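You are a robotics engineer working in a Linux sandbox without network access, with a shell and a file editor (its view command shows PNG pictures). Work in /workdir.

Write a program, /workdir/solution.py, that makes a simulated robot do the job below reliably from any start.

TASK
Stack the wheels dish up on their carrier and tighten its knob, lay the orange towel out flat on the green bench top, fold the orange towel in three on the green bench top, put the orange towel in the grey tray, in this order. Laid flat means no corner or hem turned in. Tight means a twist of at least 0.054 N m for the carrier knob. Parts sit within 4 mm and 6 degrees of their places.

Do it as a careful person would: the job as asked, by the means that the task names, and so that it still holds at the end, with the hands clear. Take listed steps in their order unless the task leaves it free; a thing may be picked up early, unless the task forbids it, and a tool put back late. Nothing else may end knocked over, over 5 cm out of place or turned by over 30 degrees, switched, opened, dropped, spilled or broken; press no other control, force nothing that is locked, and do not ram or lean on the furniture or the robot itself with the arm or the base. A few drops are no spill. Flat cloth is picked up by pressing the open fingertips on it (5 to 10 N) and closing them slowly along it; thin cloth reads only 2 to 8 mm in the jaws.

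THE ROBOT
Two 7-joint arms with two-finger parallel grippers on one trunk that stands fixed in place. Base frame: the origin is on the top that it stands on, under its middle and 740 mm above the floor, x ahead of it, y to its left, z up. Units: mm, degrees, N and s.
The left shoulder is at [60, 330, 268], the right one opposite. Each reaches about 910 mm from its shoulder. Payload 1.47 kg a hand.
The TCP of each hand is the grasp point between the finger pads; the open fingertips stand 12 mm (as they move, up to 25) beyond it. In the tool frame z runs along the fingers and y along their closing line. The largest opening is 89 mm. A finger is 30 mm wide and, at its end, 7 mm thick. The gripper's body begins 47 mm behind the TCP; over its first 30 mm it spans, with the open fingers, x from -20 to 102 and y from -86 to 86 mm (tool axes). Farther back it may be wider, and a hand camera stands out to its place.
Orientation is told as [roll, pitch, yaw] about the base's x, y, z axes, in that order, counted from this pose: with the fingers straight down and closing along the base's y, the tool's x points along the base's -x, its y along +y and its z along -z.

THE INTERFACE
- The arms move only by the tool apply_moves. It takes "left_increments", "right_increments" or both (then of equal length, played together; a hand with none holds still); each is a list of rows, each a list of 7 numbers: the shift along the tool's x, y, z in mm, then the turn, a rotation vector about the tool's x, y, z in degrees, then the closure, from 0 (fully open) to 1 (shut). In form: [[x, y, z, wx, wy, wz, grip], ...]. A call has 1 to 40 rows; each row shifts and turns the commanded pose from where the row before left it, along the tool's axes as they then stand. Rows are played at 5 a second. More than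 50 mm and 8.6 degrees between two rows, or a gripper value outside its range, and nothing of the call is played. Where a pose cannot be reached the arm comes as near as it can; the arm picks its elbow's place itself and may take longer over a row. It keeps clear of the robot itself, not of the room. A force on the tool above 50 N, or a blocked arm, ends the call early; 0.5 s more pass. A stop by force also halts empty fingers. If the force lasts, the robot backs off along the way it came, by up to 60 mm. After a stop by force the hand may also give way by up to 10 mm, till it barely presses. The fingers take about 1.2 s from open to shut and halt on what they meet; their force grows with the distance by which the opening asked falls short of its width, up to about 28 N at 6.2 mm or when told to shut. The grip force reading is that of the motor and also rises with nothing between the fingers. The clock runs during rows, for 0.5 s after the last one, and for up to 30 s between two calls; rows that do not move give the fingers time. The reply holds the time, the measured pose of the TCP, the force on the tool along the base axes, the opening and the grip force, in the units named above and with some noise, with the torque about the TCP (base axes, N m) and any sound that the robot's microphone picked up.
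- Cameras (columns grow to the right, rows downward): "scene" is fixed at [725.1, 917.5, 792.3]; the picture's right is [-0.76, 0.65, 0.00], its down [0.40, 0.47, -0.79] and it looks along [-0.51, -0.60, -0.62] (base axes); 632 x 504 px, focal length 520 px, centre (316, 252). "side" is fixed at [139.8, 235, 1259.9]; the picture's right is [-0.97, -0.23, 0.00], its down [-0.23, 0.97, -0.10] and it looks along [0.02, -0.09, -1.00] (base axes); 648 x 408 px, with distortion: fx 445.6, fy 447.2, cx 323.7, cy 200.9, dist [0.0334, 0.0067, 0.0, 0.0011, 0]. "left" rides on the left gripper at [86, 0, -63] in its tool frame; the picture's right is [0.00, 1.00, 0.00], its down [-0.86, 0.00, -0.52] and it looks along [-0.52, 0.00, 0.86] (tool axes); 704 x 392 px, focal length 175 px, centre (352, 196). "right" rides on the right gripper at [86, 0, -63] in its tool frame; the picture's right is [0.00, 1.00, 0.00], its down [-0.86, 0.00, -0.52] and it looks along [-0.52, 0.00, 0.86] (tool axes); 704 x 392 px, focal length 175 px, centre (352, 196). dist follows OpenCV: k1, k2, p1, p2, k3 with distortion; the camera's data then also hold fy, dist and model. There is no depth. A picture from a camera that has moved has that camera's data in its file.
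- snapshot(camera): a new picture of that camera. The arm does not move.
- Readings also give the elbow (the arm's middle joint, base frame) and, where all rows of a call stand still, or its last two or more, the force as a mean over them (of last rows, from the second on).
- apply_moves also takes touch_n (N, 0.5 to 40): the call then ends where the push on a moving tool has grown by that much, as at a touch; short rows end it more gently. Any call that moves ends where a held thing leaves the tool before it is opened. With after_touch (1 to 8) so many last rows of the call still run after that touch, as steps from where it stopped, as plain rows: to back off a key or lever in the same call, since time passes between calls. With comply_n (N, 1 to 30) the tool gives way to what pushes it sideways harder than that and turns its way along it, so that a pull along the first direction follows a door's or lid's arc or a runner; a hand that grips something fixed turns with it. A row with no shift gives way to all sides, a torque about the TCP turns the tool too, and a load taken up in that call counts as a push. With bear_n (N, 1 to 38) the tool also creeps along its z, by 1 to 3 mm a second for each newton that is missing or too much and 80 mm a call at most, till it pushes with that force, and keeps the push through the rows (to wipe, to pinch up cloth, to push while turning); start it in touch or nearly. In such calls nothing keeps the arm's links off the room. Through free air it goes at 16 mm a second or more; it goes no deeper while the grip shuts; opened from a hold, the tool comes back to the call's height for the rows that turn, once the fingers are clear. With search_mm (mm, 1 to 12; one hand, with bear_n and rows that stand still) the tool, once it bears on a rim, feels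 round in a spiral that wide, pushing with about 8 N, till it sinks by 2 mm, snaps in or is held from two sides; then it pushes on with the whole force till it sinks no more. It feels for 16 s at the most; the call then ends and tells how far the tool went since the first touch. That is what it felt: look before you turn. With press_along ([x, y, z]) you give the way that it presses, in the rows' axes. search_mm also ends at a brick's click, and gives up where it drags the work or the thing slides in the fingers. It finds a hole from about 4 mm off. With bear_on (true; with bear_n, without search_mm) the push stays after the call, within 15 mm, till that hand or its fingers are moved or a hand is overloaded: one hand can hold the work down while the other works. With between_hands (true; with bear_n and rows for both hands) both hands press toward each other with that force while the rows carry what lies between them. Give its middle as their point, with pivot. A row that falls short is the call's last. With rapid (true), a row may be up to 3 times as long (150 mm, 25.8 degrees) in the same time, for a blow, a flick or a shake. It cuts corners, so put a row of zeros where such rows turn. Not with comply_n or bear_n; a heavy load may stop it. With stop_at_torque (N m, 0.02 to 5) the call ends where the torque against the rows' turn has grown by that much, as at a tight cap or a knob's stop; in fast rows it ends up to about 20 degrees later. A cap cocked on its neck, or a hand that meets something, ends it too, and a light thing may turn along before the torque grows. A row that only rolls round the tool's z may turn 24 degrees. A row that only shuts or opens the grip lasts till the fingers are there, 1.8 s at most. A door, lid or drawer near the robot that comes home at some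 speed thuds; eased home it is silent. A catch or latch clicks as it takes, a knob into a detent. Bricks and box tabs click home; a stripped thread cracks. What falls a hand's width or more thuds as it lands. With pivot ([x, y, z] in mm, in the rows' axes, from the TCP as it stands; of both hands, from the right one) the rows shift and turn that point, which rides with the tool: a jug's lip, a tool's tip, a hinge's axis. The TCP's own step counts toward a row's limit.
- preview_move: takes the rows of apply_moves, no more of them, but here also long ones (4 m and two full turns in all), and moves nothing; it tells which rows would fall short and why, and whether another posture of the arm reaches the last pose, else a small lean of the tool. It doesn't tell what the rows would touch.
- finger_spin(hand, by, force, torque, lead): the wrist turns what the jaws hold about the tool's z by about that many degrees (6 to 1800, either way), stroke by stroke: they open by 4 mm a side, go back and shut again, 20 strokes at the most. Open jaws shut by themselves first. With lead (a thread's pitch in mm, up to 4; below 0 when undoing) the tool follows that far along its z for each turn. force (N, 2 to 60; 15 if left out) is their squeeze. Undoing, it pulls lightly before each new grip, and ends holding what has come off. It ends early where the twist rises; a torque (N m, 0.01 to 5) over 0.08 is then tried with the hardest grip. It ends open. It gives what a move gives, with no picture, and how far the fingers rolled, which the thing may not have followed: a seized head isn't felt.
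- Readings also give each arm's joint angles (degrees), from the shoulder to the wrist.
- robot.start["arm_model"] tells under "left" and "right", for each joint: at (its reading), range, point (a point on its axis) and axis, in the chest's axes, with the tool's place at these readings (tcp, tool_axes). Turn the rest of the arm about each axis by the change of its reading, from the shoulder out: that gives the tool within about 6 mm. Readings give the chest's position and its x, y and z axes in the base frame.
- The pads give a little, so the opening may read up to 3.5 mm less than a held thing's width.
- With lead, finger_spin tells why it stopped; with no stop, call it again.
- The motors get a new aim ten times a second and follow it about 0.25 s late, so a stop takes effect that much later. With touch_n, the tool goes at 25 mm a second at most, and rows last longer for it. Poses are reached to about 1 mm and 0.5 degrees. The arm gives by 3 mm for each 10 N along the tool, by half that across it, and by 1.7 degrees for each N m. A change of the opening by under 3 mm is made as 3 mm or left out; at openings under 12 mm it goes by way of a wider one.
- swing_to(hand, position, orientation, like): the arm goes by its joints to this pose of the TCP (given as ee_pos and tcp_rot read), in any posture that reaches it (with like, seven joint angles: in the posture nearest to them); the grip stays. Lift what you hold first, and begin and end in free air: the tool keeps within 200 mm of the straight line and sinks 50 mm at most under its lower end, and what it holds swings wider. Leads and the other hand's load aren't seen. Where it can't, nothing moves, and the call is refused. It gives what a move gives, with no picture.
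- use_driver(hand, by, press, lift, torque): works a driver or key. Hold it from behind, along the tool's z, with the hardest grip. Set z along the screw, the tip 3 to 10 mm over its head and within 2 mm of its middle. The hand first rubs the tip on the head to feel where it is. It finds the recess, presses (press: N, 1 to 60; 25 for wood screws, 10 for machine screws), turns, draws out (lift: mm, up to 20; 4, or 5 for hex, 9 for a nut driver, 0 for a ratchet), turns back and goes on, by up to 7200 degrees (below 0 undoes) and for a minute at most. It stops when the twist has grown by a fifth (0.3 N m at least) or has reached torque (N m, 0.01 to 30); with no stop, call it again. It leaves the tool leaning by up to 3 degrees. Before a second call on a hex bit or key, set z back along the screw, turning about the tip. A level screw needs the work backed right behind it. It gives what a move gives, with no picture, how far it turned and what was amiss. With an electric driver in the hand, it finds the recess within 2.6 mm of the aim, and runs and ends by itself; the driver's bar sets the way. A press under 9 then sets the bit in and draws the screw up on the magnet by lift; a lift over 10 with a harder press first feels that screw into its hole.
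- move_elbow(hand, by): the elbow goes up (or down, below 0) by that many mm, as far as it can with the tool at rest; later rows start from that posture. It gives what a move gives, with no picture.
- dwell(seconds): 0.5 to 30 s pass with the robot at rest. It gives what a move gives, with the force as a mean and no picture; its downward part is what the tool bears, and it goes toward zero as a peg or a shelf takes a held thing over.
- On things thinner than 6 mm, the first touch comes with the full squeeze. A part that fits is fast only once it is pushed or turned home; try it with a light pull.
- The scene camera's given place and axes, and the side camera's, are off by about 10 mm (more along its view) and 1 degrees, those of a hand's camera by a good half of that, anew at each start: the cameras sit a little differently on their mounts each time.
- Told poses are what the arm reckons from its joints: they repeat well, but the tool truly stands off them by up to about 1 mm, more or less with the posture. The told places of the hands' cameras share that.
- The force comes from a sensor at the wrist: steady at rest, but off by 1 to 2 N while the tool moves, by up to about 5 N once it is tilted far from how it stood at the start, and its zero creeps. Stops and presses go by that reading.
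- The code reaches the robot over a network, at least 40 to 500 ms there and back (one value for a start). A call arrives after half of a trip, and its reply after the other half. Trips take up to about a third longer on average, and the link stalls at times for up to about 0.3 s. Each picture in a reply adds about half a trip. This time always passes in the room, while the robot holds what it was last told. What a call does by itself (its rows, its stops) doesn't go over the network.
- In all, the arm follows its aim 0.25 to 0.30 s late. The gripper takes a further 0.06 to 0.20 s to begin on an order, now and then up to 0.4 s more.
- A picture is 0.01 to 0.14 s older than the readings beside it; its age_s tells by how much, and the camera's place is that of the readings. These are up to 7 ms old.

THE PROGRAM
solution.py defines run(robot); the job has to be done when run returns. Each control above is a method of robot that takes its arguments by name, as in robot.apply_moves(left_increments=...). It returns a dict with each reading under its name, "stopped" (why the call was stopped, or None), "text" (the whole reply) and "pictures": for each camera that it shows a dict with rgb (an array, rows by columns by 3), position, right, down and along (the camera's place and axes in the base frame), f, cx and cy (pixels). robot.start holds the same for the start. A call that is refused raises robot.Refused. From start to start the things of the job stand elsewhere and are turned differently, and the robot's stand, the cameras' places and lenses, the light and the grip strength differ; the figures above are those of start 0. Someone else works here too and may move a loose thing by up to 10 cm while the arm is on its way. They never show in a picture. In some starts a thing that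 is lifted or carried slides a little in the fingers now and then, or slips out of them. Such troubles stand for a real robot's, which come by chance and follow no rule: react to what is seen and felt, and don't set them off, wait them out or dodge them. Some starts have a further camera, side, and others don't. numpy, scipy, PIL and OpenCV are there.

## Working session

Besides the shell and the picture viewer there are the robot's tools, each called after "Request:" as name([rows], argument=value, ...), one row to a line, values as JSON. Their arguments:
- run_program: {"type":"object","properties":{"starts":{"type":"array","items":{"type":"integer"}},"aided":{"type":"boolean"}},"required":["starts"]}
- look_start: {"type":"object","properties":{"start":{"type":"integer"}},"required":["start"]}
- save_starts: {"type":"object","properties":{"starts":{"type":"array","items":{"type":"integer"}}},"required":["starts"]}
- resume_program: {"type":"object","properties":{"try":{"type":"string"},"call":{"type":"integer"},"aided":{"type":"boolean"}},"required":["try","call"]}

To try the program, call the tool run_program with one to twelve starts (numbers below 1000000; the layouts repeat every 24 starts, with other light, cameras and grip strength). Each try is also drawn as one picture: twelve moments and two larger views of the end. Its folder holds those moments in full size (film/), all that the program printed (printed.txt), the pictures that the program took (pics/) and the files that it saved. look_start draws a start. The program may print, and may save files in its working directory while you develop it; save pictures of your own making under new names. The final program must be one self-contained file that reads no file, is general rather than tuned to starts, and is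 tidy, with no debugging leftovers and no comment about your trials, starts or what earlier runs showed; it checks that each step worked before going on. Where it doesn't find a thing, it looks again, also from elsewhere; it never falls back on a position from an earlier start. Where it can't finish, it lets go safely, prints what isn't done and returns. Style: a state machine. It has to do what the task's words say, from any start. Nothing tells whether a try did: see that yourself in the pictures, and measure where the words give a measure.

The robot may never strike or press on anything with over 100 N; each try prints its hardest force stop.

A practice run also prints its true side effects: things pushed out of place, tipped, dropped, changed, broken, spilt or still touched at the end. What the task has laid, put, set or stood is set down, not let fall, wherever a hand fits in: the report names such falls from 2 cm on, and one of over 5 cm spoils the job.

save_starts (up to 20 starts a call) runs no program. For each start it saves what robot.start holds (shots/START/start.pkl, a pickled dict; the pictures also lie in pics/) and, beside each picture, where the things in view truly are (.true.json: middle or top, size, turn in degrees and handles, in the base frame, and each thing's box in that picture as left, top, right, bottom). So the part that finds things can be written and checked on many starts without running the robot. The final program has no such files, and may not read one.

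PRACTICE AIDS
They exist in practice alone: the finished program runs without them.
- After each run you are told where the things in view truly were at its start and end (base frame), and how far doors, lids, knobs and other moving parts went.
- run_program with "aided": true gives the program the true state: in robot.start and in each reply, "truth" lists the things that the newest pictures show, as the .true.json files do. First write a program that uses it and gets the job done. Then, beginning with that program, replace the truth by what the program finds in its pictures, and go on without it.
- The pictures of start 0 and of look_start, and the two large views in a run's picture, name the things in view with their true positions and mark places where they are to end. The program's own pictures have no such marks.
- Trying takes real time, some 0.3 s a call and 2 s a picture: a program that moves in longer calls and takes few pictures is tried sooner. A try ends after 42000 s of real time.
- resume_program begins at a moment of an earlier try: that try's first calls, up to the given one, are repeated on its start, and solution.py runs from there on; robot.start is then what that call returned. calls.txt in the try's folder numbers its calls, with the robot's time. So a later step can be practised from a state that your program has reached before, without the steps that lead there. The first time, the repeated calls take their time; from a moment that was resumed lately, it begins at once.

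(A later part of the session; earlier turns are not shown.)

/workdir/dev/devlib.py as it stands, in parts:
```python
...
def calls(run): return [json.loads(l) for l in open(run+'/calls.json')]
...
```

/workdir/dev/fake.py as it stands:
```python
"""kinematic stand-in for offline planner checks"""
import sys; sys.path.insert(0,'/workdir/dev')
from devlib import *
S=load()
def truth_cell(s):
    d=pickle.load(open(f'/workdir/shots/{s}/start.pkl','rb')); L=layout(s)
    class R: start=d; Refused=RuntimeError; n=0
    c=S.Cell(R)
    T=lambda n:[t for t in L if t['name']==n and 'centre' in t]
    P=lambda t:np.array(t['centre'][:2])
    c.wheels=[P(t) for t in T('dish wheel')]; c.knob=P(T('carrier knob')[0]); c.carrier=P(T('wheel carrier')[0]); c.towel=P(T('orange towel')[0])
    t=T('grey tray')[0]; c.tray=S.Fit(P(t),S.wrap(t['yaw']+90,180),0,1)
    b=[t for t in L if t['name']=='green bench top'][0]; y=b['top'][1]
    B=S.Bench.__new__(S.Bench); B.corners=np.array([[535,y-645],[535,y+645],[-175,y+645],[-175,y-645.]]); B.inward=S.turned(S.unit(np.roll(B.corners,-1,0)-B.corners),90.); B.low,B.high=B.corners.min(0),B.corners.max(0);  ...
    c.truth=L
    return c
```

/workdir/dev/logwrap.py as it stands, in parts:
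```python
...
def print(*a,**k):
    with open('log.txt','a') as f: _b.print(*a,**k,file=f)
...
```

```bash
cd /workdir; cat src/e_cloth.py src/f_towel.py src/z_run.py
```

```text
# ---------------------------------------------------------------------------- handling cloth

TIP = (0.0, 0.0, tip_length(0.0))
PINCH_OPENING, PINCH_FORCE = 34.0, 6.5

# Where a hand pinches the cloth, and the bearing of the hem there, from the right hand to the left.
Hold = namedtuple("Hold", "point hem")

# A station is [x, y, z, bearing, span]: the middle between the fingertips that hold a hem, the
# bearing from the right hand to the left, and their distance, which is 0 for a single hand.


def pinch_options(hand, hold, floor, blocks, opening):
    """The best poses, with their scores, in which the fingers stand on the cloth and close across its hem."""
    side, twist, tilt = (grid.ravel() for grid in np.meshgrid(
        (0.0, 180.0), np.arange(-60.0, 61.0, 15.0), np.arange(-30.0, 31.0, 7.5)))
    ahead = azimuth(hand, hold.point)
    heading = ahead + wrap(hold.hem + 90.0 - 90.0 * SIDE[hand] + side + twist - ahead)
    edge = TIP + np.outer(np.sign(tilt), (9.0, 0.0, 0.0))
    poses = pose_holding(at_height(hold.point, floor), edge, heading, compass(heading) * tilt[:, None])
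    room = Body(hand, np.stack([poses, raised(poses, 60.0)]), opening).room(blocks).min(0)
    scores = (np.minimum(room - 15.0, 0.0) + 10.0 * np.minimum(room - 3.0, 0.0)
              - 0.2 * np.abs(twist) - 0.4 * np.abs(tilt) - side / 45.0)
    best = np.argsort(-scores)[:30]
    return poses[best], scores[best]


def plan_pinch(cell, holds, opening=PINCH_OPENING):
    """(score, pose of each hand) for taking these holds; the score is 0 at best."""
    options = {hand: pinch_options(hand, hold, cell.floor(hold.point), cell.blocks(), opening) for hand, hold in holds.items()}
    if len(holds) == 1:
        (hand, (poses, scores)), = options.items()
        return scores[0], {hand: poses[0]}
    (left, left_scores), (right, right_scores) = options["left"], options["right"]
    gaps = Body("left", left[:, None], opening).gap_to(Body("right", right[None], opening))
    scores = left_scores[:, None] + right_scores + 2.0 * np.minimum(gaps + 8.0, 0.0)
    row, column = np.unravel_index(scores.argmax(), scores.shape)
    return scores.max(), {"left": left[row], "right": right[column]}


def cheapest_chain(costs, options, start):
    """The index of one option for each step, so that their costs and the changes between them are least."""
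    changes = 0.004 * length(options[:, None] - options) ** 2
    total, came_from = costs[0] + 0.004 * length(options - start) ** 2, []
    for cost in costs[1:]:
        sums = total[:, None] + changes
        came_from.append(sums.argmin(0))
        total = sums.min(0) + cost
    chain = [total.argmin()]
    for links in reversed(came_from):
        chain.append(links[chain[-1]])
    return chain[::-1]


def closely_spaced(stations, step=45.0):
    """The stations after the first, with more between those that lie far apart."""
    stations = np.asarray(stations, float)
    counts = np.ceil(np.abs(np.diff(stations, axis=0) * [1, 1, 1, 3, 0.5]).max(1) / step + 1e-6).astype(int)
    return np.concatenate([resampled(stations[index:index + 2], count + 1)[1:] for index, count in enumerate(counts)])


class Clasp:
    """One hand or both holding a hem."""

    WRISTS = np.array([(twist, x, y) for twist in range(-75, 76, 25) for x in range(-48, 49, 12)
                       for y in range(-48, 49, 12) if math.hypot(x, y) < 55], float)

    def __init__(self, cell, holds, poses):
        self.cell, self.arms, self.holds, self.poses = cell, cell.arms, holds, dict(poses)
        tips = np.array([point_on(poses[hand], TIP) for hand in HANDS if hand in poses])
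        line = tips[0, :2] - tips[-1, :2]
        hem = bearing(line) if len(holds) == 2 else next(iter(holds.values())).hem
        self.station = np.array([*tips.mean(0), hem, length(line)])
        self.to_hem = {hand: poses[hand][3] - hem - wrap(hold.hem - hem) for hand, hold in holds.items()}

    def plan(self, stations, lean=(0.0, 0.0)):
        """(score, path of each hand) through the stations, with the wrists turned aside no more than needed."""
        stations = closely_spaced([self.station, *stations])
        steps, twists, leans = np.arange(len(stations)), self.WRISTS[:, 0], self.WRISTS[:, 1:]
        wanted = np.linspace(0.0, 1.0, len(steps))[:, None, None] * lean
        unease = 0.05 * np.abs(twists) + (0.06 + 0.3 * (stations[:, 2:3] < 40.0)) * length(leans - wanted)
        poses, bodies, rooms, paths, scores = {}, {}, {}, {}, {}
        for hand in self.holds:
            tips = stations[:, :3] + np.pad(SIDE[hand] * stations[:, 4:] / 2 * compass(stations[:, 3]), ((0, 0), (0, 1)))
            poses[hand] = pose_holding(tips[:, None], TIP, stations[:, 3:4] + self.to_hem[hand] + twists, leans)
            bodies[hand] = Body(hand, poses[hand], PINCH_OPENING)
            rooms[hand] = bodies[hand].room(self.cell.blocks())
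        for hand in (2 * list(self.holds))[:2 * len(self.holds) - 1]:
            room, start = rooms[hand], self.poses[hand][3:] - (self.station[3] + self.to_hem[hand], 0.0, 0.0)
            if OTHER[hand] in paths:
                other = Body(OTHER[hand], paths[OTHER[hand]][:, None], PINCH_OPENING)
                room = np.minimum(room, bodies[hand].gap_to(other) + 10.0)
            chain = cheapest_chain(unease + np.maximum(12.0 - room, 0.0), self.WRISTS, start)
            paths[hand] = poses[hand][steps, chain]
            scores[hand] = min(room[steps, chain].min() - 8.0, 0.0) - unease[steps, chain].mean()
        return sum(scores.values()), paths

    def carry(self, stations, lean=(0.0, 0.0), step=28.0):
        score, paths = self.plan(stations, lean)
        print("DEV carry", round(score, 1), np.round(stations[-1]))
        if score < -70.0:
            raise Setback("there is no clear way for the towel")
        stopped = self.arms.follow(paths, step=step)
        if stopped or any(length(self.arms.pose(hand) - path[-1]) > 12.0 for hand, path in paths.items()):
            raise Setback(stopped or "an arm fell short with the towel")
        self.station, self.poses = np.array(stations[-1], float), {hand: path[-1] for hand, path in paths.items()}

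    def shift(self, *shifts, **how):
        """Move the hands alike, by each of the shifts from where they are."""
        return self.arms.follow({hand: [shifted(self.arms.aim[hand], by) for by in shifts] for hand in self.holds}, **how)

    def is_holding(self):
        return all(self.arms.holds(hand) for hand in self.holds)

    def press(self, outline, opening, force):
        """Set the fingertips on the cloth; tell whether it still lay there."""
        cell, arms = self.cell, self.arms
        cell.go({hand: raised(pose, 60.0) for hand, pose in self.poses.items()}, opening=opening)
        hand = next(iter(self.holds))
        if not outline.is_still_in(cell.look(hand), self.holds[hand].point):
            return False
        arms.aim.update({hand: arms.pose(hand) for hand in self.holds})
        stopped = arms.follow({hand: [raised(pose, 24.0), pose] for hand, pose in self.poses.items()}, step=(18.0, 4.0))
        if stopped:
            raise Setback(stopped)
        self.bear_down(force)
        print("DEV pinch", [pose.round() for pose in self.poses.values()])
        return True

    def bear_down(self, force):
        arms = self.arms
        for _ in range(5):
            lack = {hand: force - arms.force(hand)[2] for hand in self.holds}
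            if max(map(abs, lack.values())) < 2.0:
                break
            arms.follow({hand: [raised(arms.aim[hand], -0.3 * lack[hand])] for hand in self.holds})

    def take(self, outline, opening=PINCH_OPENING):
        """Press the open fingertips on the cloth and close them; tell whether every hand has it."""
        if not self.press(outline, opening, PINCH_FORCE):
            return False
        self.shift(*[(0.0, 0.0)] * 5, opening=[*np.linspace(opening, 14.0, 4)[1:], 0.0, 0.0])
        print("DEV widths", [self.arms.width(hand) for hand in self.holds])
        if not self.is_holding():
            self.let_go()
        return self.is_holding()

    def stretch(self):
        """Part the hands until the hem between them is just taut."""
        arms, outward = self.arms, compass(self.station[3]) / 2
        arms.follow({hand: [shifted(arms.aim[hand], SIDE[hand] * outward * (TOWEL_LENGTH - self.station[4]))] for hand in HANDS},
                    step=3.0, touch_n=2.0)
        self.poses = dict(arms.aim)
        self.station[4] = length(point_on(self.poses["left"], TIP) - point_on(self.poses["right"], TIP)) - 4.0

    def let_go(self):
        self.shift((0.0, 0.0), (0.0, 0.0), (0.0, 0.0, 70.0), opening=PINCH_OPENING, step=25.0)

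    def slip_off(self, way):
        """Ease the jaws and draw them off the hem, which tips it forward."""
        self.shift((0.0, 0.0), (0.0, 0.0), 40.0 * compass(way), (*(45.0 * compass(way)), 70.0), opening=13.0, step=(9.0, 9.0, 9.0, 25.0))

    def remaining(self):
        """The clasp of those hands that still hold the cloth, as they stand now."""
        arms = self.arms
        poses = {hand: arms.aim[hand] for hand in self.holds if arms.holds(hand)}
        return Clasp(self.cell, {hand: Hold(pose[:2], pose[3] - self.to_hem[hand]) for hand, pose in poses.items()}, poses)


def lay_stations(centre, way, hem, span, hang, floor, drag):
    """Stations that lay a hanging cloth down round the centre, the hands going the given way."""
    profile = np.array([(0.0, 1.08, 1.0), (0.0, 1.01, 0.9), (0.21, 0.9, 0.4), (0.36, 0.8, 0.4), (0.6, 0.6, 0.4),
                        (0.78, 0.42, 0.4), (0.93, 0.18, 0.4), (1.0, 0.06, 0.4), (1.0, 0.012, 0.0)])
    along, heights = profile[:, 0] * (hang - 27.0) - profile[:, 2] * drag, profile[:, 1] * (hang - 27.0)
    places = centre + np.outer(along - hang / 2, compass(way))
    return np.column_stack([places, heights + floor, np.broadcast_to((hem, span), places.shape)])


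def approach(cell, start, goal, hang):
    """Stations that bring a hanging cloth from one station to above another, clear of tray and carrier."""
    stations = resampled([start, goal], 9)
    near = min(Block(station[:2], 0.0, 0.0, (station[4] / 2 + 30.0, 30.0), station[3]).gap(cell.carrier) for station in stations)
    stations[1:-1, 2] = hang + (STACK_TOP if near < WHEEL_RADIUS else TRAY_HEIGHT)
    return [np.array([*start[:2], stations[1, 2] / 2 + start[2] / 2, *start[3:]]), stations[1], stations[-2]]


def choose_site(cell, hang, span):
    """The best free place to lay the towel: clear of things, and with its corners in easy reach."""
    pitch = 5.0
    grid = level_grid((-50.0, -560.0), (600.0, 620.0), pitch, 0.0)[..., :2]
    clearance, around = cell.clearance(grid).astype(np.float32), level_grid((-210, -210), (211, 211), pitch, 0.0)
    best = (-math.inf, None)
    for angle in np.arange(-75.0, 76.0, 5.0):
        shape = Block((0.0, 0.0), 0.0, 0.0, (hang / 2, span / 2), angle).gap(around) < pitch / 2
        free = cv2.erode(clearance, shape.astype(np.uint8), borderValue=-100.0)
        score = 0.6 * np.minimum(free, 50.0) + 2.5 * np.minimum(free, 18.0) - 0.1 * abs(angle) - 0.01 * length(grid - cell.towel)
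        for hand, corner in zip(2 * HANDS, oblong_corners(Oblong(0.0, angle, hang, span), 15.0)):
            own, other, trunk, carrier = (length(grid + corner - place[:2]) for place in (
                SHOULDER[hand], SHOULDER[OTHER[hand]], np.zeros(2), cell.carrier))
            strains = (260.0 - own, own - 620.0, 240.0 - other, 170.0 - trunk, 150.0 - carrier)
            score -= 0.003 * sum(np.maximum(strain, 0.0) ** 2 for strain in strains)
        if score.max() > best[0]:
            best = (score.max(), Oblong(grid.reshape(-1, 2)[score.argmax()], angle, hang, span))
    return best[1]


# --------------------------------------------------------------------------------- the towel

HEM_INSET = 12.0  # of a pinch, from the edge of the cloth
FOLDED_LENGTHS = (TOWEL_LENGTH, TOWEL_LENGTH * 2 / 3, TOWEL_LENGTH / 3)
BUNDLE_OPENING = 46.0


def corner_hold(corner, line):
    """A hold just inside the corner, across whichever of its sides runs more nearly along the line."""
    turn = min((wrap(bearing(arm) - line, 180.0) for arm in corner.arms), key=abs)
    return Hold(corner.point + corner.inward * (17.0 if corner.merit > 0.6 else 23.0), line + turn)


def pair_merit(outline, one, two):
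    """How much two corners look like the ends of one short hem."""
    line, apart = two.point - one.point, length(two.point - one.point)
    aimed = [max(arm @ unit(way * line) for arm in corner.arms) for corner, way in ((one, 1), (two, -1))]
    steps = (one.index - two.index) % len(outline.points)
    run = Outline.STEP * min(steps, len(outline.points) - steps)
    whole = math.exp(-((apart - TOWEL_WIDTH) / 14.0) ** 2 - ((run - apart) / 25.0) ** 2)
    return (one.merit + two.merit + 0.4 * sum(aimed) + whole
            - max(run - 290.0, 0.0) / 70.0 - max(170.0 - run, 0.0) / 50.0 - max(apart - 275.0, 0.0) / 100.0)


class TowelWork:
    """The states that lay the towel out, fold it and put it in the tray."""

    def __init__(self, cell):
        self.cell, self.arms = cell, cell.arms
        self.outline = self.shape = None
        self.folds = self.spreads = 0
        self.was_flat = self.is_stowed = False

    # Sensing.

    def see_towel(self):
        cell = self.cell
        long_way = self.outline.box.angle if self.outline else 0.0
        for z in (245.0, 300.0):
            self.outline = Outline(cell.look_down_on(cell.nearer_hand(cell.towel), cell.towel, z, long_way), cell.towel)
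            moved = length(self.outline.box.centre - cell.towel)
            cell.towel, long_way = self.outline.box[:2]
            if self.outline.is_whole and moved < 90.0:
                break
        print("DEV outline", np.round([*cell.towel, *self.outline.box[1:], self.outline.area / 910.0]), self.outline.is_whole)

    def has_shape(self, folds):
        """Whether the outline is that of the towel after so many folds; notes it with its angle along the folding."""
        box = self.outline.box
        if folds and abs(wrap(box.angle - self.shape.angle, 180.0)) > 45.0:
            box = Oblong(box.centre, box.angle + 90.0, box.width, box.length)
        if folds:
            box = box._replace(angle=self.shape.angle + wrap(box.angle - self.shape.angle, 180.0))
        self.shape, slack = box, 24.0 if folds else 11.0
        lack = max(-self.outline.depth(corner) for corner in oblong_corners(box))
        print("DEV shape", folds, round(lack), round(self.outline.area / (box.length * box.width), 3))
        return (max(abs(box.length - FOLDED_LENGTHS[folds]), abs(box.width - TOWEL_WIDTH), lack) < slack
                and self.outline.area > (0.8 if folds else 0.95) * box.length * box.width)

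    # Planning.

    def choose_corners(self):
        """A clasp of two corners that share a hem, else of the best single corner."""
        cell, corners = self.cell, self.outline.corners()
        pairs = sorted(((pair_merit(self.outline, one, two), one, two) for one in corners for two in corners
                        if length(one.point - two.point) > 140.0 and abs(bearing(one.point - two.point) - 90.0) < 89.0),
                       key=lambda pair: -pair[0])
        options = [(merit, {"left": corner_hold(one, bearing(one.point - two.point)),
                            "right": corner_hold(two, bearing(one.point - two.point))})
                   for merit, one, two in pairs[:5] if self.spreads % 5 != 4]
        options += [(0.5 * corner.merit, {hand: corner_hold(corner, bearing(corner.inward) + 90.0)})
                    for corner in corners for hand in HANDS]
        plans = [(merit, holds, *plan_pinch(cell, holds)) for merit, holds in options]
        merit, holds, score, poses = max(plans, key=lambda plan: plan[0] + 0.012 * plan[2] + 0.03 * min(plan[2] + 35.0, 0.0))
        print("DEV corners", round(merit, 2), round(score), [hold.point.round() for hold in holds.values()])
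        return Clasp(cell, holds, poses)

    def lay_options(self, clasp, site, floor=0.0, drag=60.0):
        """(whether the cloth stays the same side up, stations) for each way to lay the hanging cloth on the site."""
        hem, span = clasp.station[3:]
        hems = [hem + wrap(site.angle + 90.0 - hem)] if span else [
            hem + wrap(site.angle + 90.0 - hem, 180.0) + turn for turn in (-180.0, 0.0, 180.0)]
        for end in hems:
            for side in (-90.0, 90.0):
                lay = lay_stations(site.centre, end + side, end, span, site.length, floor, drag)
                yield side, lay

    def fold_options(self):
        """(clasp, stations, way) for each way to make the next fold."""
        shape = self.shape
        travel = shape.length * 2 / 3 - 4.0 if self.folds == 0 else shape.length - 4.0
        for inset in FOLD_INSETS:
            for way in (shape.angle, shape.angle + 180.0)[self.folds:]:
                start = shape.centre - compass(way) * (shape.length / 2 - HEM_INSET)
                for hem in (hem for hem in (wrap(way + 90.0), wrap(way - 90.0)) if abs(wrap(hem - 90.0)) < 110.0):
                    holds = {hand: Hold(self.inside_hem(start + SIDE[hand] * compass(hem) * (shape.width / 2 - inset), way), hem)
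                             for hand in HANDS}
                    score, poses = plan_pinch(self.cell, holds)
                    clasp = Clasp(self.cell, holds, poses)
                    yield score - 0.1 * inset, clasp, fold_stations(clasp.station, way, travel), way

    def inside_hem(self, point, way, inset=HEM_INSET):
        """The point on the line through the given one that lies `inset` inside the outline."""
        line = point + np.outer(np.arange(-30.0, 30.0), compass(way))
        return next((place for place in line if self.outline.depth(place) >= 0.0), point) + inset * compass(way)

    # States.

    def check_towel(self):
        if self.cell.towel is None:
            raise Setback("the towel is not in view")
        self.see_towel()
        self.folds = next((folds for folds in range(self.folds, 0, -1) if self.has_shape(folds)), 0)
        if self.folds == 2:
            return State.STOW_TOWEL
        if self.folds == 0:
            self.was_flat = self.has_shape(0) and self.cell.clearance(self.outline.points).min() > -4.0
        return State.FOLD_TOWEL if self.was_flat else State.SPREAD_TOWEL

    def spread_towel(self):
        """Lift the towel by two corners, let it hang out and lay it down on a free place."""
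        cell, clasp = self.cell, self.choose_corners()
        self.spreads += 1
        if not clasp.take(self.outline):
            return State.CHECK_TOWEL
        clasp.carry(lift_stations(clasp.station, cell.towel, TOWEL_LENGTH))
        outward = -90.0 * np.sign(wrap(bearing(cell.towel - np.mean([hold.point for hold in clasp.holds.values()], 0)) - clasp.station[3]))
        if len(clasp.holds) == 2:
            clasp.stretch()
        if not clasp.is_holding():
            raise Setback("the towel slipped out")
        sides = (TOWEL_WIDTH, TOWEL_LENGTH) if clasp.station[4] > TOWEL_WIDTH else (TOWEL_LENGTH, TOWEL_WIDTH)
        site = choose_site(cell, *sides)
        print("DEV site", np.round([*site.centre, site.angle, clasp.station[4]]))
        ways = [(side, [*approach(cell, clasp.station, lay[0], site.length), *lay]) for side, lay in self.lay_options(clasp, site)]
        side, stations = max(ways, key=lambda way: clasp.plan(way[1])[0] + SAME_SIDE_BONUS * (way[0] == outward))
        print("DEV side", "same" if side == outward else "flip", round(stations[-1][3] + side))
        clasp.carry(stations, lean=(side != outward) * LAY_LEAN * compass(stations[-1][3] + side))
        clasp.let_go(compass(stations[-1][3] + side) * (0.0 if side == outward else 50.0))
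        self.laid_toward = stations[-1][3] + side
        cell.towel = site.centre
        return State.CHECK_TOWEL

    def smooth_towel(self, way, inset=30.0, by=45.0):
        """Draw the towel along the bench by one hem, under the fingertips, so that the rest pulls straight."""
        box = self.outline.box
        way = way + wrap(box.angle - way, 180.0)
        start, hem = box.centre + compass(way) * (box.length / 2 - 10.0), 90.0 + wrap(way, 180.0)
        holds = {hand: Hold(self.inside_hem(start + SIDE[hand] * compass(hem) * (box.width / 2 - 30.0), way + 180.0, inset), hem)
                 for hand in HANDS}
        clasp = Clasp(self.cell, holds, plan_pinch(self.cell, holds)[1])
        if clasp.press(self.outline, 16.0, 4.5):
            self.arms.follow({hand: [shifted(self.arms.aim[hand], by * compass(way) + 4.0 * SIDE[hand] * compass(hem))]
                              for hand in HANDS}, step=6.0)
            clasp.shift((0.0, 0.0), (0.0, 0.0, 70.0), step=20.0)
        return State.CHECK_TOWEL

    def fold_towel(self):
        """Carry one short hem over by two thirds, then the other over to the first crease."""
        options = sorted(self.fold_options(), key=lambda option: -option[0])[:5]
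        _, clasp, stations, way = max(options, key=lambda option: option[0] + option[1].plan(option[2])[0])
        if clasp.take(self.outline):
            self.folds, self.shape = self.folds + 1, self.shape._replace(angle=way - 180.0 * self.folds)
            clasp.carry(stations, lean=FOLD_LEAN * compass(way), step=20.0)
            clasp.let_go(FOLD_STROKE * compass(way))
        return State.CHECK_TOWEL

    def stow_towel(self):
        """Take the folded towel by one end and lay it along the tray."""
        cell, shape = self.cell, self.shape
        if cell.tray is None or not cell.see_tray(cell.look_down_on(cell.nearer_hand(cell.tray.centre), cell.tray.centre, 280.0, cell.tray.angle)):
            raise Setback("the tray is not where it was")
        bed, options = Oblong(cell.tray.centre, cell.tray.angle, shape.width, shape.length), []
        for inward in (shape.angle + 90.0, shape.angle - 90.0):
            point = self.inside_hem(shape.centre - compass(inward) * shape.width / 2, inward, 17.0)
            for hand in HANDS:
                holds = {hand: Hold(point, inward + 90.0)}
                score, poses = plan_pinch(cell, holds, BUNDLE_OPENING)
                clasp = Clasp(cell, holds, poses)
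                lift = lift_stations(clasp.station, shape.centre, bed.length)
                for side, lay in self.lay_options(clasp, bed, TRAY_FLOOR + 4.0, 10.0):
                    if side > 0:
                        stations = [*lift, *approach(cell, lift[-1], lay[0], bed.length), *lay]
                        options.append((score + clasp.plan(stations)[0] - 0.02 * abs(lay[0, 3] - lift[0][3]), clasp, stations))
        _, clasp, stations = max(options, key=lambda option: option[0])
        if not clasp.take(self.outline, BUNDLE_OPENING):
            return State.CHECK_TOWEL
        clasp.carry(stations)
        clasp.let_go()
        cell.towel = bed.centre
        return State.CHECK_TRAY

    def check_tray(self):
        self.see_towel()
        self.is_stowed = self.has_shape(2)
        return State.DONE


def lift_stations(station, middle, hang):
    """Stations that draw a lying cloth up over its middle without dragging it."""
    return [np.array([*(station[:2] + part * (middle - station[:2])), z, station[3], 0.94 * station[4]])
            for part, z in ((0.0, station[2] + 35.0), (0.3, 0.55 * hang), (1.0, hang + 10.0))]


def fold_stations(station, way, travel):
    """Stations that carry a hem over by `travel`; the pinch has gathered some of the cloth."""
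    reach = travel / 2 - HEM_INSET - PINCH_OPENING / 2
    return [np.array([*(station[:2] + compass(way) * reach * (1.0 - x)), 6.0 + 0.8 * reach * z, *station[3:]])
            for x, z in compass(np.arange(22.5, 181.0, 22.5))]


FOLD_INSETS, LAY_LEAN = (15.0, 35.0, 55.0), 0.0
FOLD_LEAN, FOLD_STROKE, SAME_SIDE_BONUS = 0.0, 50.0, 12.0


# ----------------------------------------------------------------------------- state machine

MOST_VISITS = {State.FREE_HANDS: 12, State.SET_ASIDE: 14, State.LIFT_TOWEL: 20, State.STOW_TOWEL: 6}


class Job:
    def __init__(self, robot):
        self.robot, self.cell = robot, Cell(robot)
        self.carrier, self.towel = CarrierWork(self.cell), TowelWork(self.cell)
        self.handlers = {
            State.SURVEY: self.survey,
            State.CHECK_CARRIER: self.carrier.check_carrier,
            State.PICK_PART: self.carrier.pick_part,
            State.SET_ASIDE: self.carrier.set_aside,
            State.BRING_OVER_ROD: self.carrier.bring_over_rod,
            State.THREAD_WHEEL: self.carrier.thread_wheel,
            State.START_KNOB: self.carrier.start_knob,
            State.TIGHTEN_KNOB: self.carrier.tighten_knob,
            State.CHECK_TOWEL: self.towel.check_towel,
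            State.LIFT_TOWEL: self.towel.lift_towel,
            State.LAY_TOWEL: self.towel.lay_towel,
            State.SMOOTH_TOWEL: self.towel.smooth_towel,
            State.FOLD_TOWEL: self.towel.fold_towel,
            State.STOW_TOWEL: self.towel.stow_towel,
            State.CHECK_TRAY: self.towel.check_tray,
            State.FREE_HANDS: self.free_hands,
        }

    def survey(self):
        self.cell.survey()
        if self.cell.carrier is None:
            raise Setback("the carrier is not in view")
        return State.CHECK_TOWEL if self.carrier.knob_is_tight else State.CHECK_CARRIER

    def free_hands(self):
        self.cell.free_hands()
        return State.SURVEY

    def step(self, state):
        """Run one state and return the next."""
        try:
            return self.handlers[state]()
        except (Setback, self.robot.Refused) as trouble:
            print(f"{state.name}: {trouble}")
        if state is State.BRING_OVER_ROD and self.carrier.holds_part():
            return State.SET_ASIDE
        if state in (State.LIFT_TOWEL, State.LAY_TOWEL) and self.towel.hangs_by_one_hand():
            return State.LAY_TOWEL
        return State.FREE_HANDS

    def undone(self):
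        steps = {"stack the wheels": self.cell.stacked == WHEEL_COUNT, "tighten the knob": self.carrier.knob_is_tight,
                 "lay the towel out flat": self.towel.was_flat, "fold the towel in three": self.towel.folds == 2,
                 "put the towel in the tray": self.towel.is_stowed}
        return [step for step, done in steps.items() if not done]

    def run(self):
        state, visits = State.SURVEY, Counter()
        while state is not State.DONE and visits[state] < MOST_VISITS.get(state, 40):
            visits[state] += 1
            print("DEV", state.name, self.robot.n, self.cell.arms.reading["clock"], self.cell.stacked, self.cell.carrier)
            state = self.step(state)
        try:
            self.cell.free_hands()
            self.cell.go({})
        except (Setback, self.robot.Refused) as trouble:
            print(f"The arms are not parked: {trouble}")
        print("Not done: " + ", ".join(self.undone()) if self.undone() else "The job is done.")


def run(robot):
    Job(robot).run()
```

```bash
cd /workdir; cat dev/x7.py dev/logwrap.py dev/x6.py; cat dev/dry.py dev/dryx.py dev/ed.py
```

```text
import re as _re
_m=_re.search(r'start(\d+)',_os.getcwd()); _start=int(_m.group(1)) if _m else int(_os.environ['ST'])
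_PLAN={32:'FDFD1',56:'LDLE2',80:'SDSIE3',40:'FDFE2',64:'SIDS1',88:'LDFD3',24:'SDEFD1',48:'FFDE2',41:'FDSD3',33:'LDSD1',12:'W',18:'W'}[_start]
def _snap(self): self.cell.robot.snapshot(camera='scene')
def _iron(T):
    box=T.outline.box; way=T.laid_toward; way+=wrap(box.angle-way,180.0); start,hem=box.centre+compass(way)*(box.length/2-10),90+wrap(way,180.0)
    holds={h:Hold(T.inside_hem(start+SIDE[h]*compass(hem)*(box.width/2-17),way+180,60.0),hem) for h in HANDS}
    c=Clasp(T.cell,holds,plan_pinch(T.cell,holds)[1])
    if c.press(T.outline,16.0,4.5):
        c.shift((0,0,3.0),(*(85*compass(way)),3.0),(*(85*compass(way)),70.0),step=(3.,8.,25.))
def _stow(T,kind):
    cell,shape=T.cell,T.shape; tray=cell.tray; opts=[]
    opening={'1':70.0,'2':56.0,'3':56.0}[kind]
    if kind=='2': hold=Hold(T.inside_hem(shape.centre-compass(shape.angle)*shape.length/2,shape.angle,24.0),shape.angle+90)
    else: hold=Hold(shape.centre,shape.angle+(90 if kind=='1' else 0))
    for hand in HANDS:
        score,poses=plan_pinch(cell,{hand:hold},opening); c=Clasp(cell,{hand:hold},poses); s=c.station
        for turn in (-180,0,180):
            end=s[3]+wrap(tray.angle-shape.angle-90,180.0)+turn
            if kind=='2': lay=list(lay_stations(tray.centre,end+90,end,0.0,shape.length,TRAY_FLOOR+3,25.0))
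            else: lay=[np.array([*tray.centre,z,end,0]) for z in (60,TRAY_FLOOR+4)]
            up=[np.array([*s[:2],50,*s[3:]]),np.array([*shape.centre,170,*s[3:]])]; over=[np.array([*lay[0][:2],170,end,0])]
            opts.append((score+c.plan(up+over+lay)[0]-0.02*abs(end-s[3]),c,up,over,lay))
    _,c,up,over,lay=max(opts,key=lambda o:o[0])
    if not c.take(T.outline,opening): return
    c.carry(up,step=16.0); _snap(c); c.carry(over); _snap(c); c.carry(lay,step=14.0); _snap(c)
    c.shift(*[(0.,0.)]*5,(0,0,70.),opening=[*np.linspace(14,opening,5),opening],step=20.); cell.towel=tray.centre
def _script(self):
    global SAME_SIDE_BONUS,LAY_LEAN
    T,cell=self.towel,self.cell
    def do(name,fn,*a):
        print("DEV",name,self.robot.n,cell.arms.reading["clock"])
        try: fn(*a)
        except (Setback,self.robot.Refused) as e: print(name,e); cell.free_hands()
        T.see_towel()
    cell.survey(); T.see_towel(); n=0
    for op in _PLAN:
        while T.outline.area<0.86*91000 and n<3:
            n+=1; SAME_SIDE_BONUS=12.0; do("SPREAD_AUTO",T.spread_towel)
        if T.outline.area<0.8*91000: break
        if op in 'FLS': SAME_SIDE_BONUS=60.0 if op=='S' else -60.0; LAY_LEAN=35.0*(op=='L'); do("SPREAD_"+op*2,T.spread_towel)
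        if op=='D': do("DRAG_BACK",T.smooth_towel,T.laid_toward+180)
        if op=='E': do("DRAG_ON",T.smooth_towel,T.laid_toward)
        if op=='I': do("IRON",_iron,T)
        if op in '123':
            for k in range(2): T.has_shape(k); T.folds=k; do("FOLD",T.fold_towel)
            T.has_shape(2); do("STOW_"+'XY',_stow,T,op)
    cell.go({})
if _PLAN=='W': MOST_VISITS.update({State.SPREAD_TOWEL:2,State.FREE_HANDS:3,State.SET_ASIDE:4,State.PICK_PART:14,State.TIGHTEN_KNOB:3})
else: Job.run=_script

import os as _os, json as _json, time as _time, builtins as _b
_t0=_time.time()
def print(*a,**k):
    with open('log.txt','a') as f: _b.print(*a,**k,file=f)
class _Logged:
    def __init__(s,r): s._r=r; s.start=r.start; s.Refused=r.Refused; s.truth=r.start.get('truth'); s.n=0; s._w('start',{},r.start)
    def _w(s,name,kw,r):
        if r.get('truth'): s.truth=r['truth']
        with open('calls.json','a') as f: f.write(_json.dumps(dict(n=s.n,name=name,kw=kw,wall=round(_time.time()-_t0,1),r={k:v for k,v in r.items() if k!='pictures'}),default=lambda o:o.tolist())+'\n')
    def __getattr__(s,name):
        fn=getattr(s._r,name)
        def call(**kw):
            s.n+=1; r=fn(**kw); s._w(name,kw,r); return r
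        return call
_run=run
def run(robot):
    try: _run(_Logged(robot))
    except Exception:
        import traceback; print(traceback.format_exc()); raise

import re as _re
_start=int(_re.search(r'start(\d+)',_os.getcwd()).group(1))
if _start>=24:
    _survey=Job.survey
    def _skip(self):
        self.carrier.knob_is_tight=True
        return _survey(self)
    Job.survey=_skip
MOST_VISITS.update({State.SPREAD_TOWEL:4,State.FOLD_TOWEL:4,State.FREE_HANDS:4,State.STOW_TOWEL:2,State.SET_ASIDE:6,State.PICK_PART:22,State.TIGHTEN_KNOB:4})
if _start in (32,33,40,0): FOLD_LEAN=35.0
if _start in (56,31): FOLD_STROKE=0.0
if _start in (39,): FOLD_INSETS=(55.0,)
_lg=Clasp.let_go
def _lg2(self,*a):
    self.cell.robot.snapshot(camera=next(iter(self.holds)))
    _lg(self,*a)
    self.cell.robot.snapshot(camera=next(iter(self.holds)))
Clasp.let_go=_lg2
_st=Clasp.stretch
def _st2(self):
    _st(self); self.cell.robot.snapshot(camera='scene')
Clasp.stretch=_st2
import sys; sys.path.insert(0,'/workdir/dev')
from fakebot import *
V=json.load(open('/workdir/tmp/towelviews.json'))
for st in map(int,sys.argv[2:]):
    c=truth_cell(st); c.wheels=[]; c.knob=None; c.stacked=4; F=Fake(c,c.robot.start); c.robot=c.arms.robot=F; T=S.TowelWork(c); log=[]
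    S.print=(lambda *a:print(*a)) if sys.argv[1]=='v' else (lambda *a:log.append(a[1]) if a[0]=='DEV carry' else None)
    F.poly=S.Outline(S.View(pic(V[str(st)])),c.towel).points if str(st) in V else np.array([t for t in c.truth if 'towel' in t['name']][0]['corners'])[:,:2]
    state=S.State.CHECK_TOWEL; R=lambda o:S.oblong_corners(o,1.5)[[0,2,3,1]]; t0=time.time()
    for k in range(14):
        F.state=state.name
        try: new=getattr(T,state.name.lower())()
        except S.Setback as e: print(st,state.name,e); break
        if state.name=='SPREAD_TOWEL': F.poly=R(S.choose_site(c,357.,255.))
        if state.name=='FOLD_TOWEL': b=T.shape; F.poly=R(b._replace(centre=b.centre+S.compass(b.angle)*59.5*(1 if T.folds==1 else -1),length=S.FOLDED_LENGTHS[T.folds]))
        if state.name=='STOW_TOWEL': F.poly=R(S.Oblong(c.tray.centre,c.tray.angle,255,119))
        state=new
        if state.name=='DONE': break
    print(st,state.name,k,'calls',F.n,'elbows',getattr(F,'el',0),'t %.0f cpu %.0f'%(F.t,time.time()-t0),[float(x) for x in log],F.warn or '',flush=True)
"""dry run of an experiment script: dryx.py dev/x7.py starts"""
import sys; sys.path.insert(0,'/workdir/dev')
from fakebot import *
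import os
for st in sys.argv[2:]:
    os.environ['ST']=st; S._os=os; exec(open(sys.argv[1]).read(),S.__dict__)
    c=truth_cell(int(st)%24); F=Fake(c,c.robot.start); c.robot=c.arms.robot=F; F.state=''; T=S.TowelWork(c); log=[]; c.survey=lambda:None
    R=lambda o:S.oblong_corners(o,1.5)[[0,2,3,1]]; F.poly=R(S.choose_site(c,357.,255.)); T.laid_toward=0
    def P(*a):
        if a[0]=='DEV carry': log.append(str(a[1]))
        elif a[0]=='DEV' or not a[0].startswith('DEV'): log.append(str(a[1]))
    S.print=P; f0=T.fold_towel
    def fold():
        f0(); b=T.shape; F.poly=R(b._replace(centre=b.centre+S.compass(b.angle)*59.5*(1 if T.folds==1 else -1),length=S.FOLDED_LENGTHS[T.folds]))
    T.fold_towel=fold
    class J: towel=T; cell=c; robot=F
    try: S._script(J)
    except S.Setback as e: log.append(str(e))
    print(st,'t',round(F.t),' '.join(log),F.warn or '')
def sub(path,*pairs):
    p='/workdir/src/'+path; s=open(p).read()
    for a,b in zip(pairs[::2],pairs[1::2]):
        if isinstance(a,tuple):
            i=s.index(a[0]); j=s.index(a[1],i+1) if a[1] else len(s); s=s[:i]+b+s[j:]
        else:
            assert s.count(a)==1,(s.count(a),a); s=s.replace(a,b)
    open(p,'w').write(s)
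```

```bash
cd /workdir; python3 dev/ops.py 007 32 40 56 64 80 88 24 48 2>&1 | cut -c1-220 | tail -80; cat dev/at.py; cat dev/fakebot.py
```

```text
007_start32
   SPREAD_AU#24 span176 same0 -> 0.88 z24 236 303 152 348 | box 345 256 88
   SPREAD_FF#56 span229 flip0 -> 0.95 z36 227 311 248 329 | box 355 268 98
   DRAG_BACK#67 -> 0.95 z36 227 311 248 329 | box 355 264 97
   SPREAD_FF#71 -> 0.95 z36 227 311 248 329 | box 355 265 97
   DRAG_BACK#75 -> 0.95 z36 227 311 248 329 | box 355 265 98
   FOLD#79 -> 0.94 z36 224 303 247 331 | box 351 267 96
   FOLD#87 -> 0.51 z21 218 38 249 37 | box 260 177 49
   STOW_XY#99 -> 0.27 z52 80 72 123 29 | box 223 152 29
007_start40
   SPREAD_AU#27 span220 same0 -> 0.97 z18 255 344 222 344 | box 353 257 95
   SPREAD_FF#54 span227 flip0 -> 0.97 z22 236 333 234 341 | box 359 267 99
   DRAG_BACK#81 -> 0.98 z22 237 326 236 346 | box 352 272 99
   SPREAD_FF#93 span220 flip180 -> 0.99 z12 243 348 250 354 | box 358 258 98
   DRAG_ON#107 -> 1.0 z12 246 349 248 356 | box 356 260 98
   FOLD#116 -> 0.61 z20 242 173 226 170 | box 267 217 59
   FOLD#130 -> 0.26 z27 244 16 226 31 | box 277 91 25
   STOW_XY#141 -> 0.24 z41 229 34 195 77 | box 271 109 25
007_start56
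   SPREAD_AU#24 span175 same0 -> 0.85 z21 234 309 150 343 | box 354 249 86
   SPREAD_AU#53 span222 same180 -> 0.98 z14 240 347 251 321 | box 357 261 99
   SPREAD_LL#64 span231 flip180 -> 0.99 z17 247 351 251 339 | box 359 261 100
   DRAG_BACK#80 -> 1.0 z16 252 354 250 340 | box 364 263 101
   SPREAD_LL#87 span235 flip180 -> 1.0 z8 243 343 252 355 | box 359 260 101
   DRAG_ON#108 -> 1.0 z8 245 344 252 355 | box 361 260 101
   FOLD#118 -> 0.64 z15 245 106 250 108 | box 273 233 65
   FOLD#133 -> 0.63 z16 242 109 249 108 | box 274 228 64
   STOW_XY#142 -> 0.39 z39 147 126 159 84 | box 237 216 44
007_start64
   SPREAD_AU#26 span223 same0 -> 0.95 z18 254 340 218 336 | box 347 255 93
   SPREAD_SS#42 span234 same180 -> 0.96 z18 241 344 240 339 | box 351 261 95
   IRON#58 -> 0.98 z18 247 352 240 347 | box 360 257 96
   DRAG_BACK#67 -> 0.99 z10 250 353 247 350 | box 366 256 97
   SPREAD_SS#75 -> 0.93 z6 249 333 245 329 | box 329 257 89
   FOLD#83 -> 0.88 z6 249 308 243 311 | box 313 258 84
   FOLD#92 -> 0.84 z7 249 291 242 298 | box 297 257 81
   STOW_XY#101 -> 0.26 z60 129 110 181 71 | box 192 186 28
007_start80
   SPREAD_AU#24 span174 same0 -> 0.83 z23 231 273 183 349 | box 348 242 83
   SPREAD_AU#49 span228 same180 -> 0.9 z24 230 236 229 345 | box 346 252 90
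   SPREAD_SS#60 span227 same180 -> 0.92 z22 227 292 251 337 | box 344 255 91
   DRAG_BACK#73 -> 0.98 z17 233 320 253 350 | box 358 257 96
   SPREAD_SS#80 span226 same0 -> 0.98 z12 248 346 250 340 | box 355 259 96
   IRON#93 -> 0.94 z12 253 334 249 320 | box 328 262 90
   DRAG_ON#100 -> 0.81 z12 253 270 248 270 | box 283 261 78
   SPREAD_AU#107 span0 same180 -> 0.43 z46 202 189 116 79 | box 318 178 44
007_start88
   SPREAD_AU#29 span223 same0 -> 0.97 z21 254 350 229 336 | box 353 256 95
   SPREAD_LL#47 span232 flip0 -> 0.97 z21 243 340 222 317 | box 359 265 97
   DRAG_BACK#62 -> 0.98 z21 244 341 227 318 | box 360 264 97
   SPREAD_FF#72 span225 flip180 -> 0.99 z19 248 355 235 337 | box 358 256 97
   DRAG_BACK#86 -> 1.0 z10 248 356 245 343 | box 359 258 97
   FOLD#93 -> 0.63 z15 247 102 238 107 | box 268 226 61
   FOLD#113 -> 0.29 z24 241 19 239 28 | box 272 101 28
   STOW_XY#124 -> 0.17 z49 133 43 126 22 | box 179 131 19
007_start24
   SPREAD_AU#26 span316 same-75 -> 0.87 z22 156 353 230 298 | box 352 253 86
   SPREAD_SS#41 span213 same15 -> 0.97 z12 247 349 237 344 | box 354 253 95
   DRAG_BACK#65 -> 0.99 z11 252 353 243 352 | box 356 255 97
   DRAG_ON#75 -> 1.0 z9 250 355 249 353 | box 356 256 97
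   SPREAD_FF#84 span222 flip15 -> 0.92 z19 243 276 247 323 | box 345 262 91
   DRAG_BACK#103 -> 0.92 z19 241 276 247 323 | box 343 260 91
   FOLD#112 -> 0.59 z16 223 93 245 76 | box 272 210 58
007_start48
   SPREAD_AU#28 span297 same-75 -> 0.86 z23 184 320 246 272 | box 355 253 85
   SPREAD_AU#43 span211 same15 -> 0.97 z11 248 348 251 341 | box 354 253 95
   SPREAD_FF#66 span223 flip195 -> 0.95 z17 246 336 245 341 | box 355 254 95
   SPREAD_FF#82 span223 flip15 -> 0.96 z14 240 351 244 329 | box 356 254 94
   DRAG_BACK#106 -> 0.98 z14 245 350 249 327 | box 355 255 95
   DRAG_ON#114 -> 0.98 z13 243 351 253 328 | box 355 256 96
   FOLD#124 -> 0.64 z15 242 113 247 89 | box 268 234 63
   FOLD#132 -> 0.28 z26 244 26 247 65 | box 270 109 27
   STOW_XY#141 -> 0.38 z58 221 185 79 238 | box 271 215 39
"""crop round the towel at given calls: at.py RUN start:call ... (env Z size, W mm, C cols)"""
import sys,re; sys.path.insert(0,'/workdir/dev')
from devlib import *
S=load(); ims=[]; Z=int(os.environ.get('Z',370)); W=int(os.environ.get('W',330))
for a in sys.argv[2:]:
    s,n=a.split(':'); run=glob.glob(f'/workdir/runs/{sys.argv[1]}_start{s}')[0]
    f,cam,last,tr,n=[x for x in shots(run) if x[4]<=int(n)][-1]; t=[x for x in tr or [] if x['name']=='orange towel'][0]
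    v=S.View(pic(f)); c=np.array(t['centre']); p=v.project(c); sc=Z/(W*v.focal[0]/np.linalg.norm(c-v.position))
    im=cv2.warpAffine(cv2.imread(f),np.array([[sc,0,Z/2-sc*p[0]],[0,sc,Z/2-sc*p[1]]]),(Z,Z),flags=cv2.INTER_CUBIC)
    for j,q in enumerate(t['own_corners']): u=(v.project(np.array(q))-p)*sc+Z/2; cv2.circle(im,(int(u[0]),int(u[1])),2,(255,0,0),-1); cv2.putText(im,f'{j}z{q[2]:.0f}',(int(u[0])-13,int(u[1])-6),0,.4,(0,0,0))
    cv2.putText(im,f"{s} #{n} {t['lies_open']} z{t['top_z']:.0f}",(4,14),0,.5,(255,255,255)); ims.append(im)
cv2.imwrite('/workdir/tmp/a.png',grid(ims,int(os.environ.get('C',4))))
"""kinematic dry run of the towel states (no physics): catches coding errors and reach trouble"""
import sys,time; sys.path.insert(0,'/workdir/dev')
from fake import *
from scipy.spatial.transform import Rotation as Rot
class Fake:
    Refused=RuntimeError
    def __init__(s,c,start):
        s.c=c; s.start=start; s.n=0; s.t=0; s.L=c.arms.linkage; s.q={h:np.array(start[h+'_joint angles'],float) for h in S.HANDS}
        s.p={h:c.arms.aim[h][:3].copy() for h in S.HANDS}; s.R={h:S.axes_of(c.arms.aim[h]) for h in S.HANDS}; s.w={h:88.9 for h in S.HANDS}; s.warn=set()
        s.rng={h:np.array(start['arm_model'][h]['range']) for h in S.HANDS}
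    def ik(s,h,null=0):
        for k in range(4):
            P,A,t,R=s.L[h].frames(s.q[h]); e=np.r_[s.p[h]-t,Rot.from_matrix(s.R[h]@R.T).as_rotvec()]; J=np.vstack([np.cross(A,t-P).T,A.T]); Ji=np.linalg.pinv(J)
            g=np.r_[np.cross(A[:3],P[3]-P[:3])[:,2],0,0,0,0]; d=(np.eye(7)-Ji@J)@g
            s.q[h]+=np.degrees(Ji@e).clip(-30,30)+null*np.clip(d/20,-2,2)
        if np.linalg.norm(e[:3])>5: s.warn.add(f'{h} unreachable {s.state}')
        for j in np.flatnonzero((s.q[h]<s.rng[h][:,0])|(s.q[h]>s.rng[h][:,1])): s.warn.add(f'{h} joint{j+1} {s.state}')
    def reply(s,stop=None):
        s.n+=1; r=dict(stopped=stop,clock=round(s.t))
        for h in S.HANDS:
            r.update({h+'_ee_pos':list(s.p[h]),h+'_tcp_rot':Rot.from_matrix(s.R[h]*[-1,1,-1]).as_euler('xyz',degrees=True),h+'_gripper_width':max(s.w[h],2.),h+'_contact_force':[0,0,6. if s.p[h][2]<45 else 0],h+'_joint angles':list(s.q[h])})
        return r
    def move_elbow(s,hand,by):
        for k in range(15): s.ik(hand,1)
        s.el=getattr(s,'el',0)+1; return s.reply()
    def apply_moves(s,**k):
        rows={h:k[h+'_increments'] for h in S.HANDS if h+'_increments' in k}; n=len(next(iter(rows.values()))); s.t+=.8; f=3 if k.get('rapid') else 1
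        for i in range(n):
            s.t+=.2
            for h,r in rows.items():
                r=np.array(r[i]); assert np.linalg.norm(r[:3])<=50*f and np.linalg.norm(r[3:6])<=8.6*f,r
                s.p[h]+=s.R[h]@r[:3]; s.R[h]=s.R[h]@Rot.from_rotvec(r[3:6],degrees=True).as_matrix(); s.w[h]=88.9*(1-r[6]); s.ik(h)
            if k.get('touch_n')==2 and np.linalg.norm(s.p['left']-s.p['right'])>230: return s.reply('force')
        return s.reply()
    def snapshot(s,camera):
        if camera=='scene': return
        s.n+=1; R=s.R[camera]; d=dict(position=s.p[camera]+R@[86,0,-63],right=R[:,1],down=R@[-.856,0,-.517],along=R@[-.517,0,.856],f=175,cx=352,cy=196,rgb=np.zeros((392,704,3),np.uint8))
        v=S.View(d); im=d['rgb']; im[:]=(110,160,120); t=s.c.tray
        for P,z,col in((S.oblong_corners(S.Oblong(t.centre,t.angle,330,200))[[0,2,3,1]],25,(120,120,120)),(s.poly,2,(190,80,40))):
            cv2.fillPoly(im,[(v.project(np.c_[P,np.full(len(P),z)])*16).astype(np.int32)],col,cv2.LINE_AA,4)
        return dict(pictures={camera:d})
```

```bash
cd /workdir; python3 - <<'E'
import json
for l in open('runs/007_start88/calls.json'):
    d=json.loads(l)
    if d['n'] in (93,113,124):
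        for t in d['r'].get('truth') or []:
            if 'towel' in t['name']: print(d['n'],t)
E
tail -25 runs/007_start88/printed.txt | cut -c1-300; ls runs/007_start88; Z=330 W=400 python3 dev/at.py 007 88:113 88:124 40:130 40:141 48:132 48:141 56:133 24:130
```

```text
93 {'name': 'orange towel', 'centre': [357.0, -65.0, 1.0], 'corners': [[526.0, -171.0, 10.0], [529.0, 74.0, 1.0], [174.0, 43.0, 2.0], [185.0, -205.0, 1.0]], 'top_z': 10.0, 'own_corners': [[185.0, -205.0, 1.0], [174.0, 43.0, 2.0], [529.0, 74.0, 1.0], [526.0, -171.0, 10.0]], 'lies_open': 1.0}
113 {'name': 'orange towel', 'centre': [319.0, -66.0, 3.0], 'corners': [[422.0, -187.0, 2.0], [398.0, 71.0, 1.0], [182.0, 40.0, 2.0], [200.0, -206.0, 1.0]], 'top_z': 15.0, 'own_corners': [[200.0, -206.0, 1.0], [182.0, 40.0, 2.0], [282.0, 58.0, 11.0], [304.0, -179.0, 8.0]], 'lies_open': 0.63}
124 {'name': 'orange towel', 'centre': [403.0, -55.0, 6.0], 'corners': [[454.0, -183.0, 2.0], [452.0, 74.0, 1.0], [362.0, 73.0, 16.0], [364.0, -185.0, 16.0]], 'top_z': 24.0, 'own_corners': [[401.0, -186.0, 8.0], [393.0, 55.0, 14.0], [388.0, 73.0, 16.0], [382.0, -166.0, 18.0]], 'lies_open': 0.29}
calls.json
calls.txt
film
film.png
log.txt
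pics
printed.txt
solution.py
```

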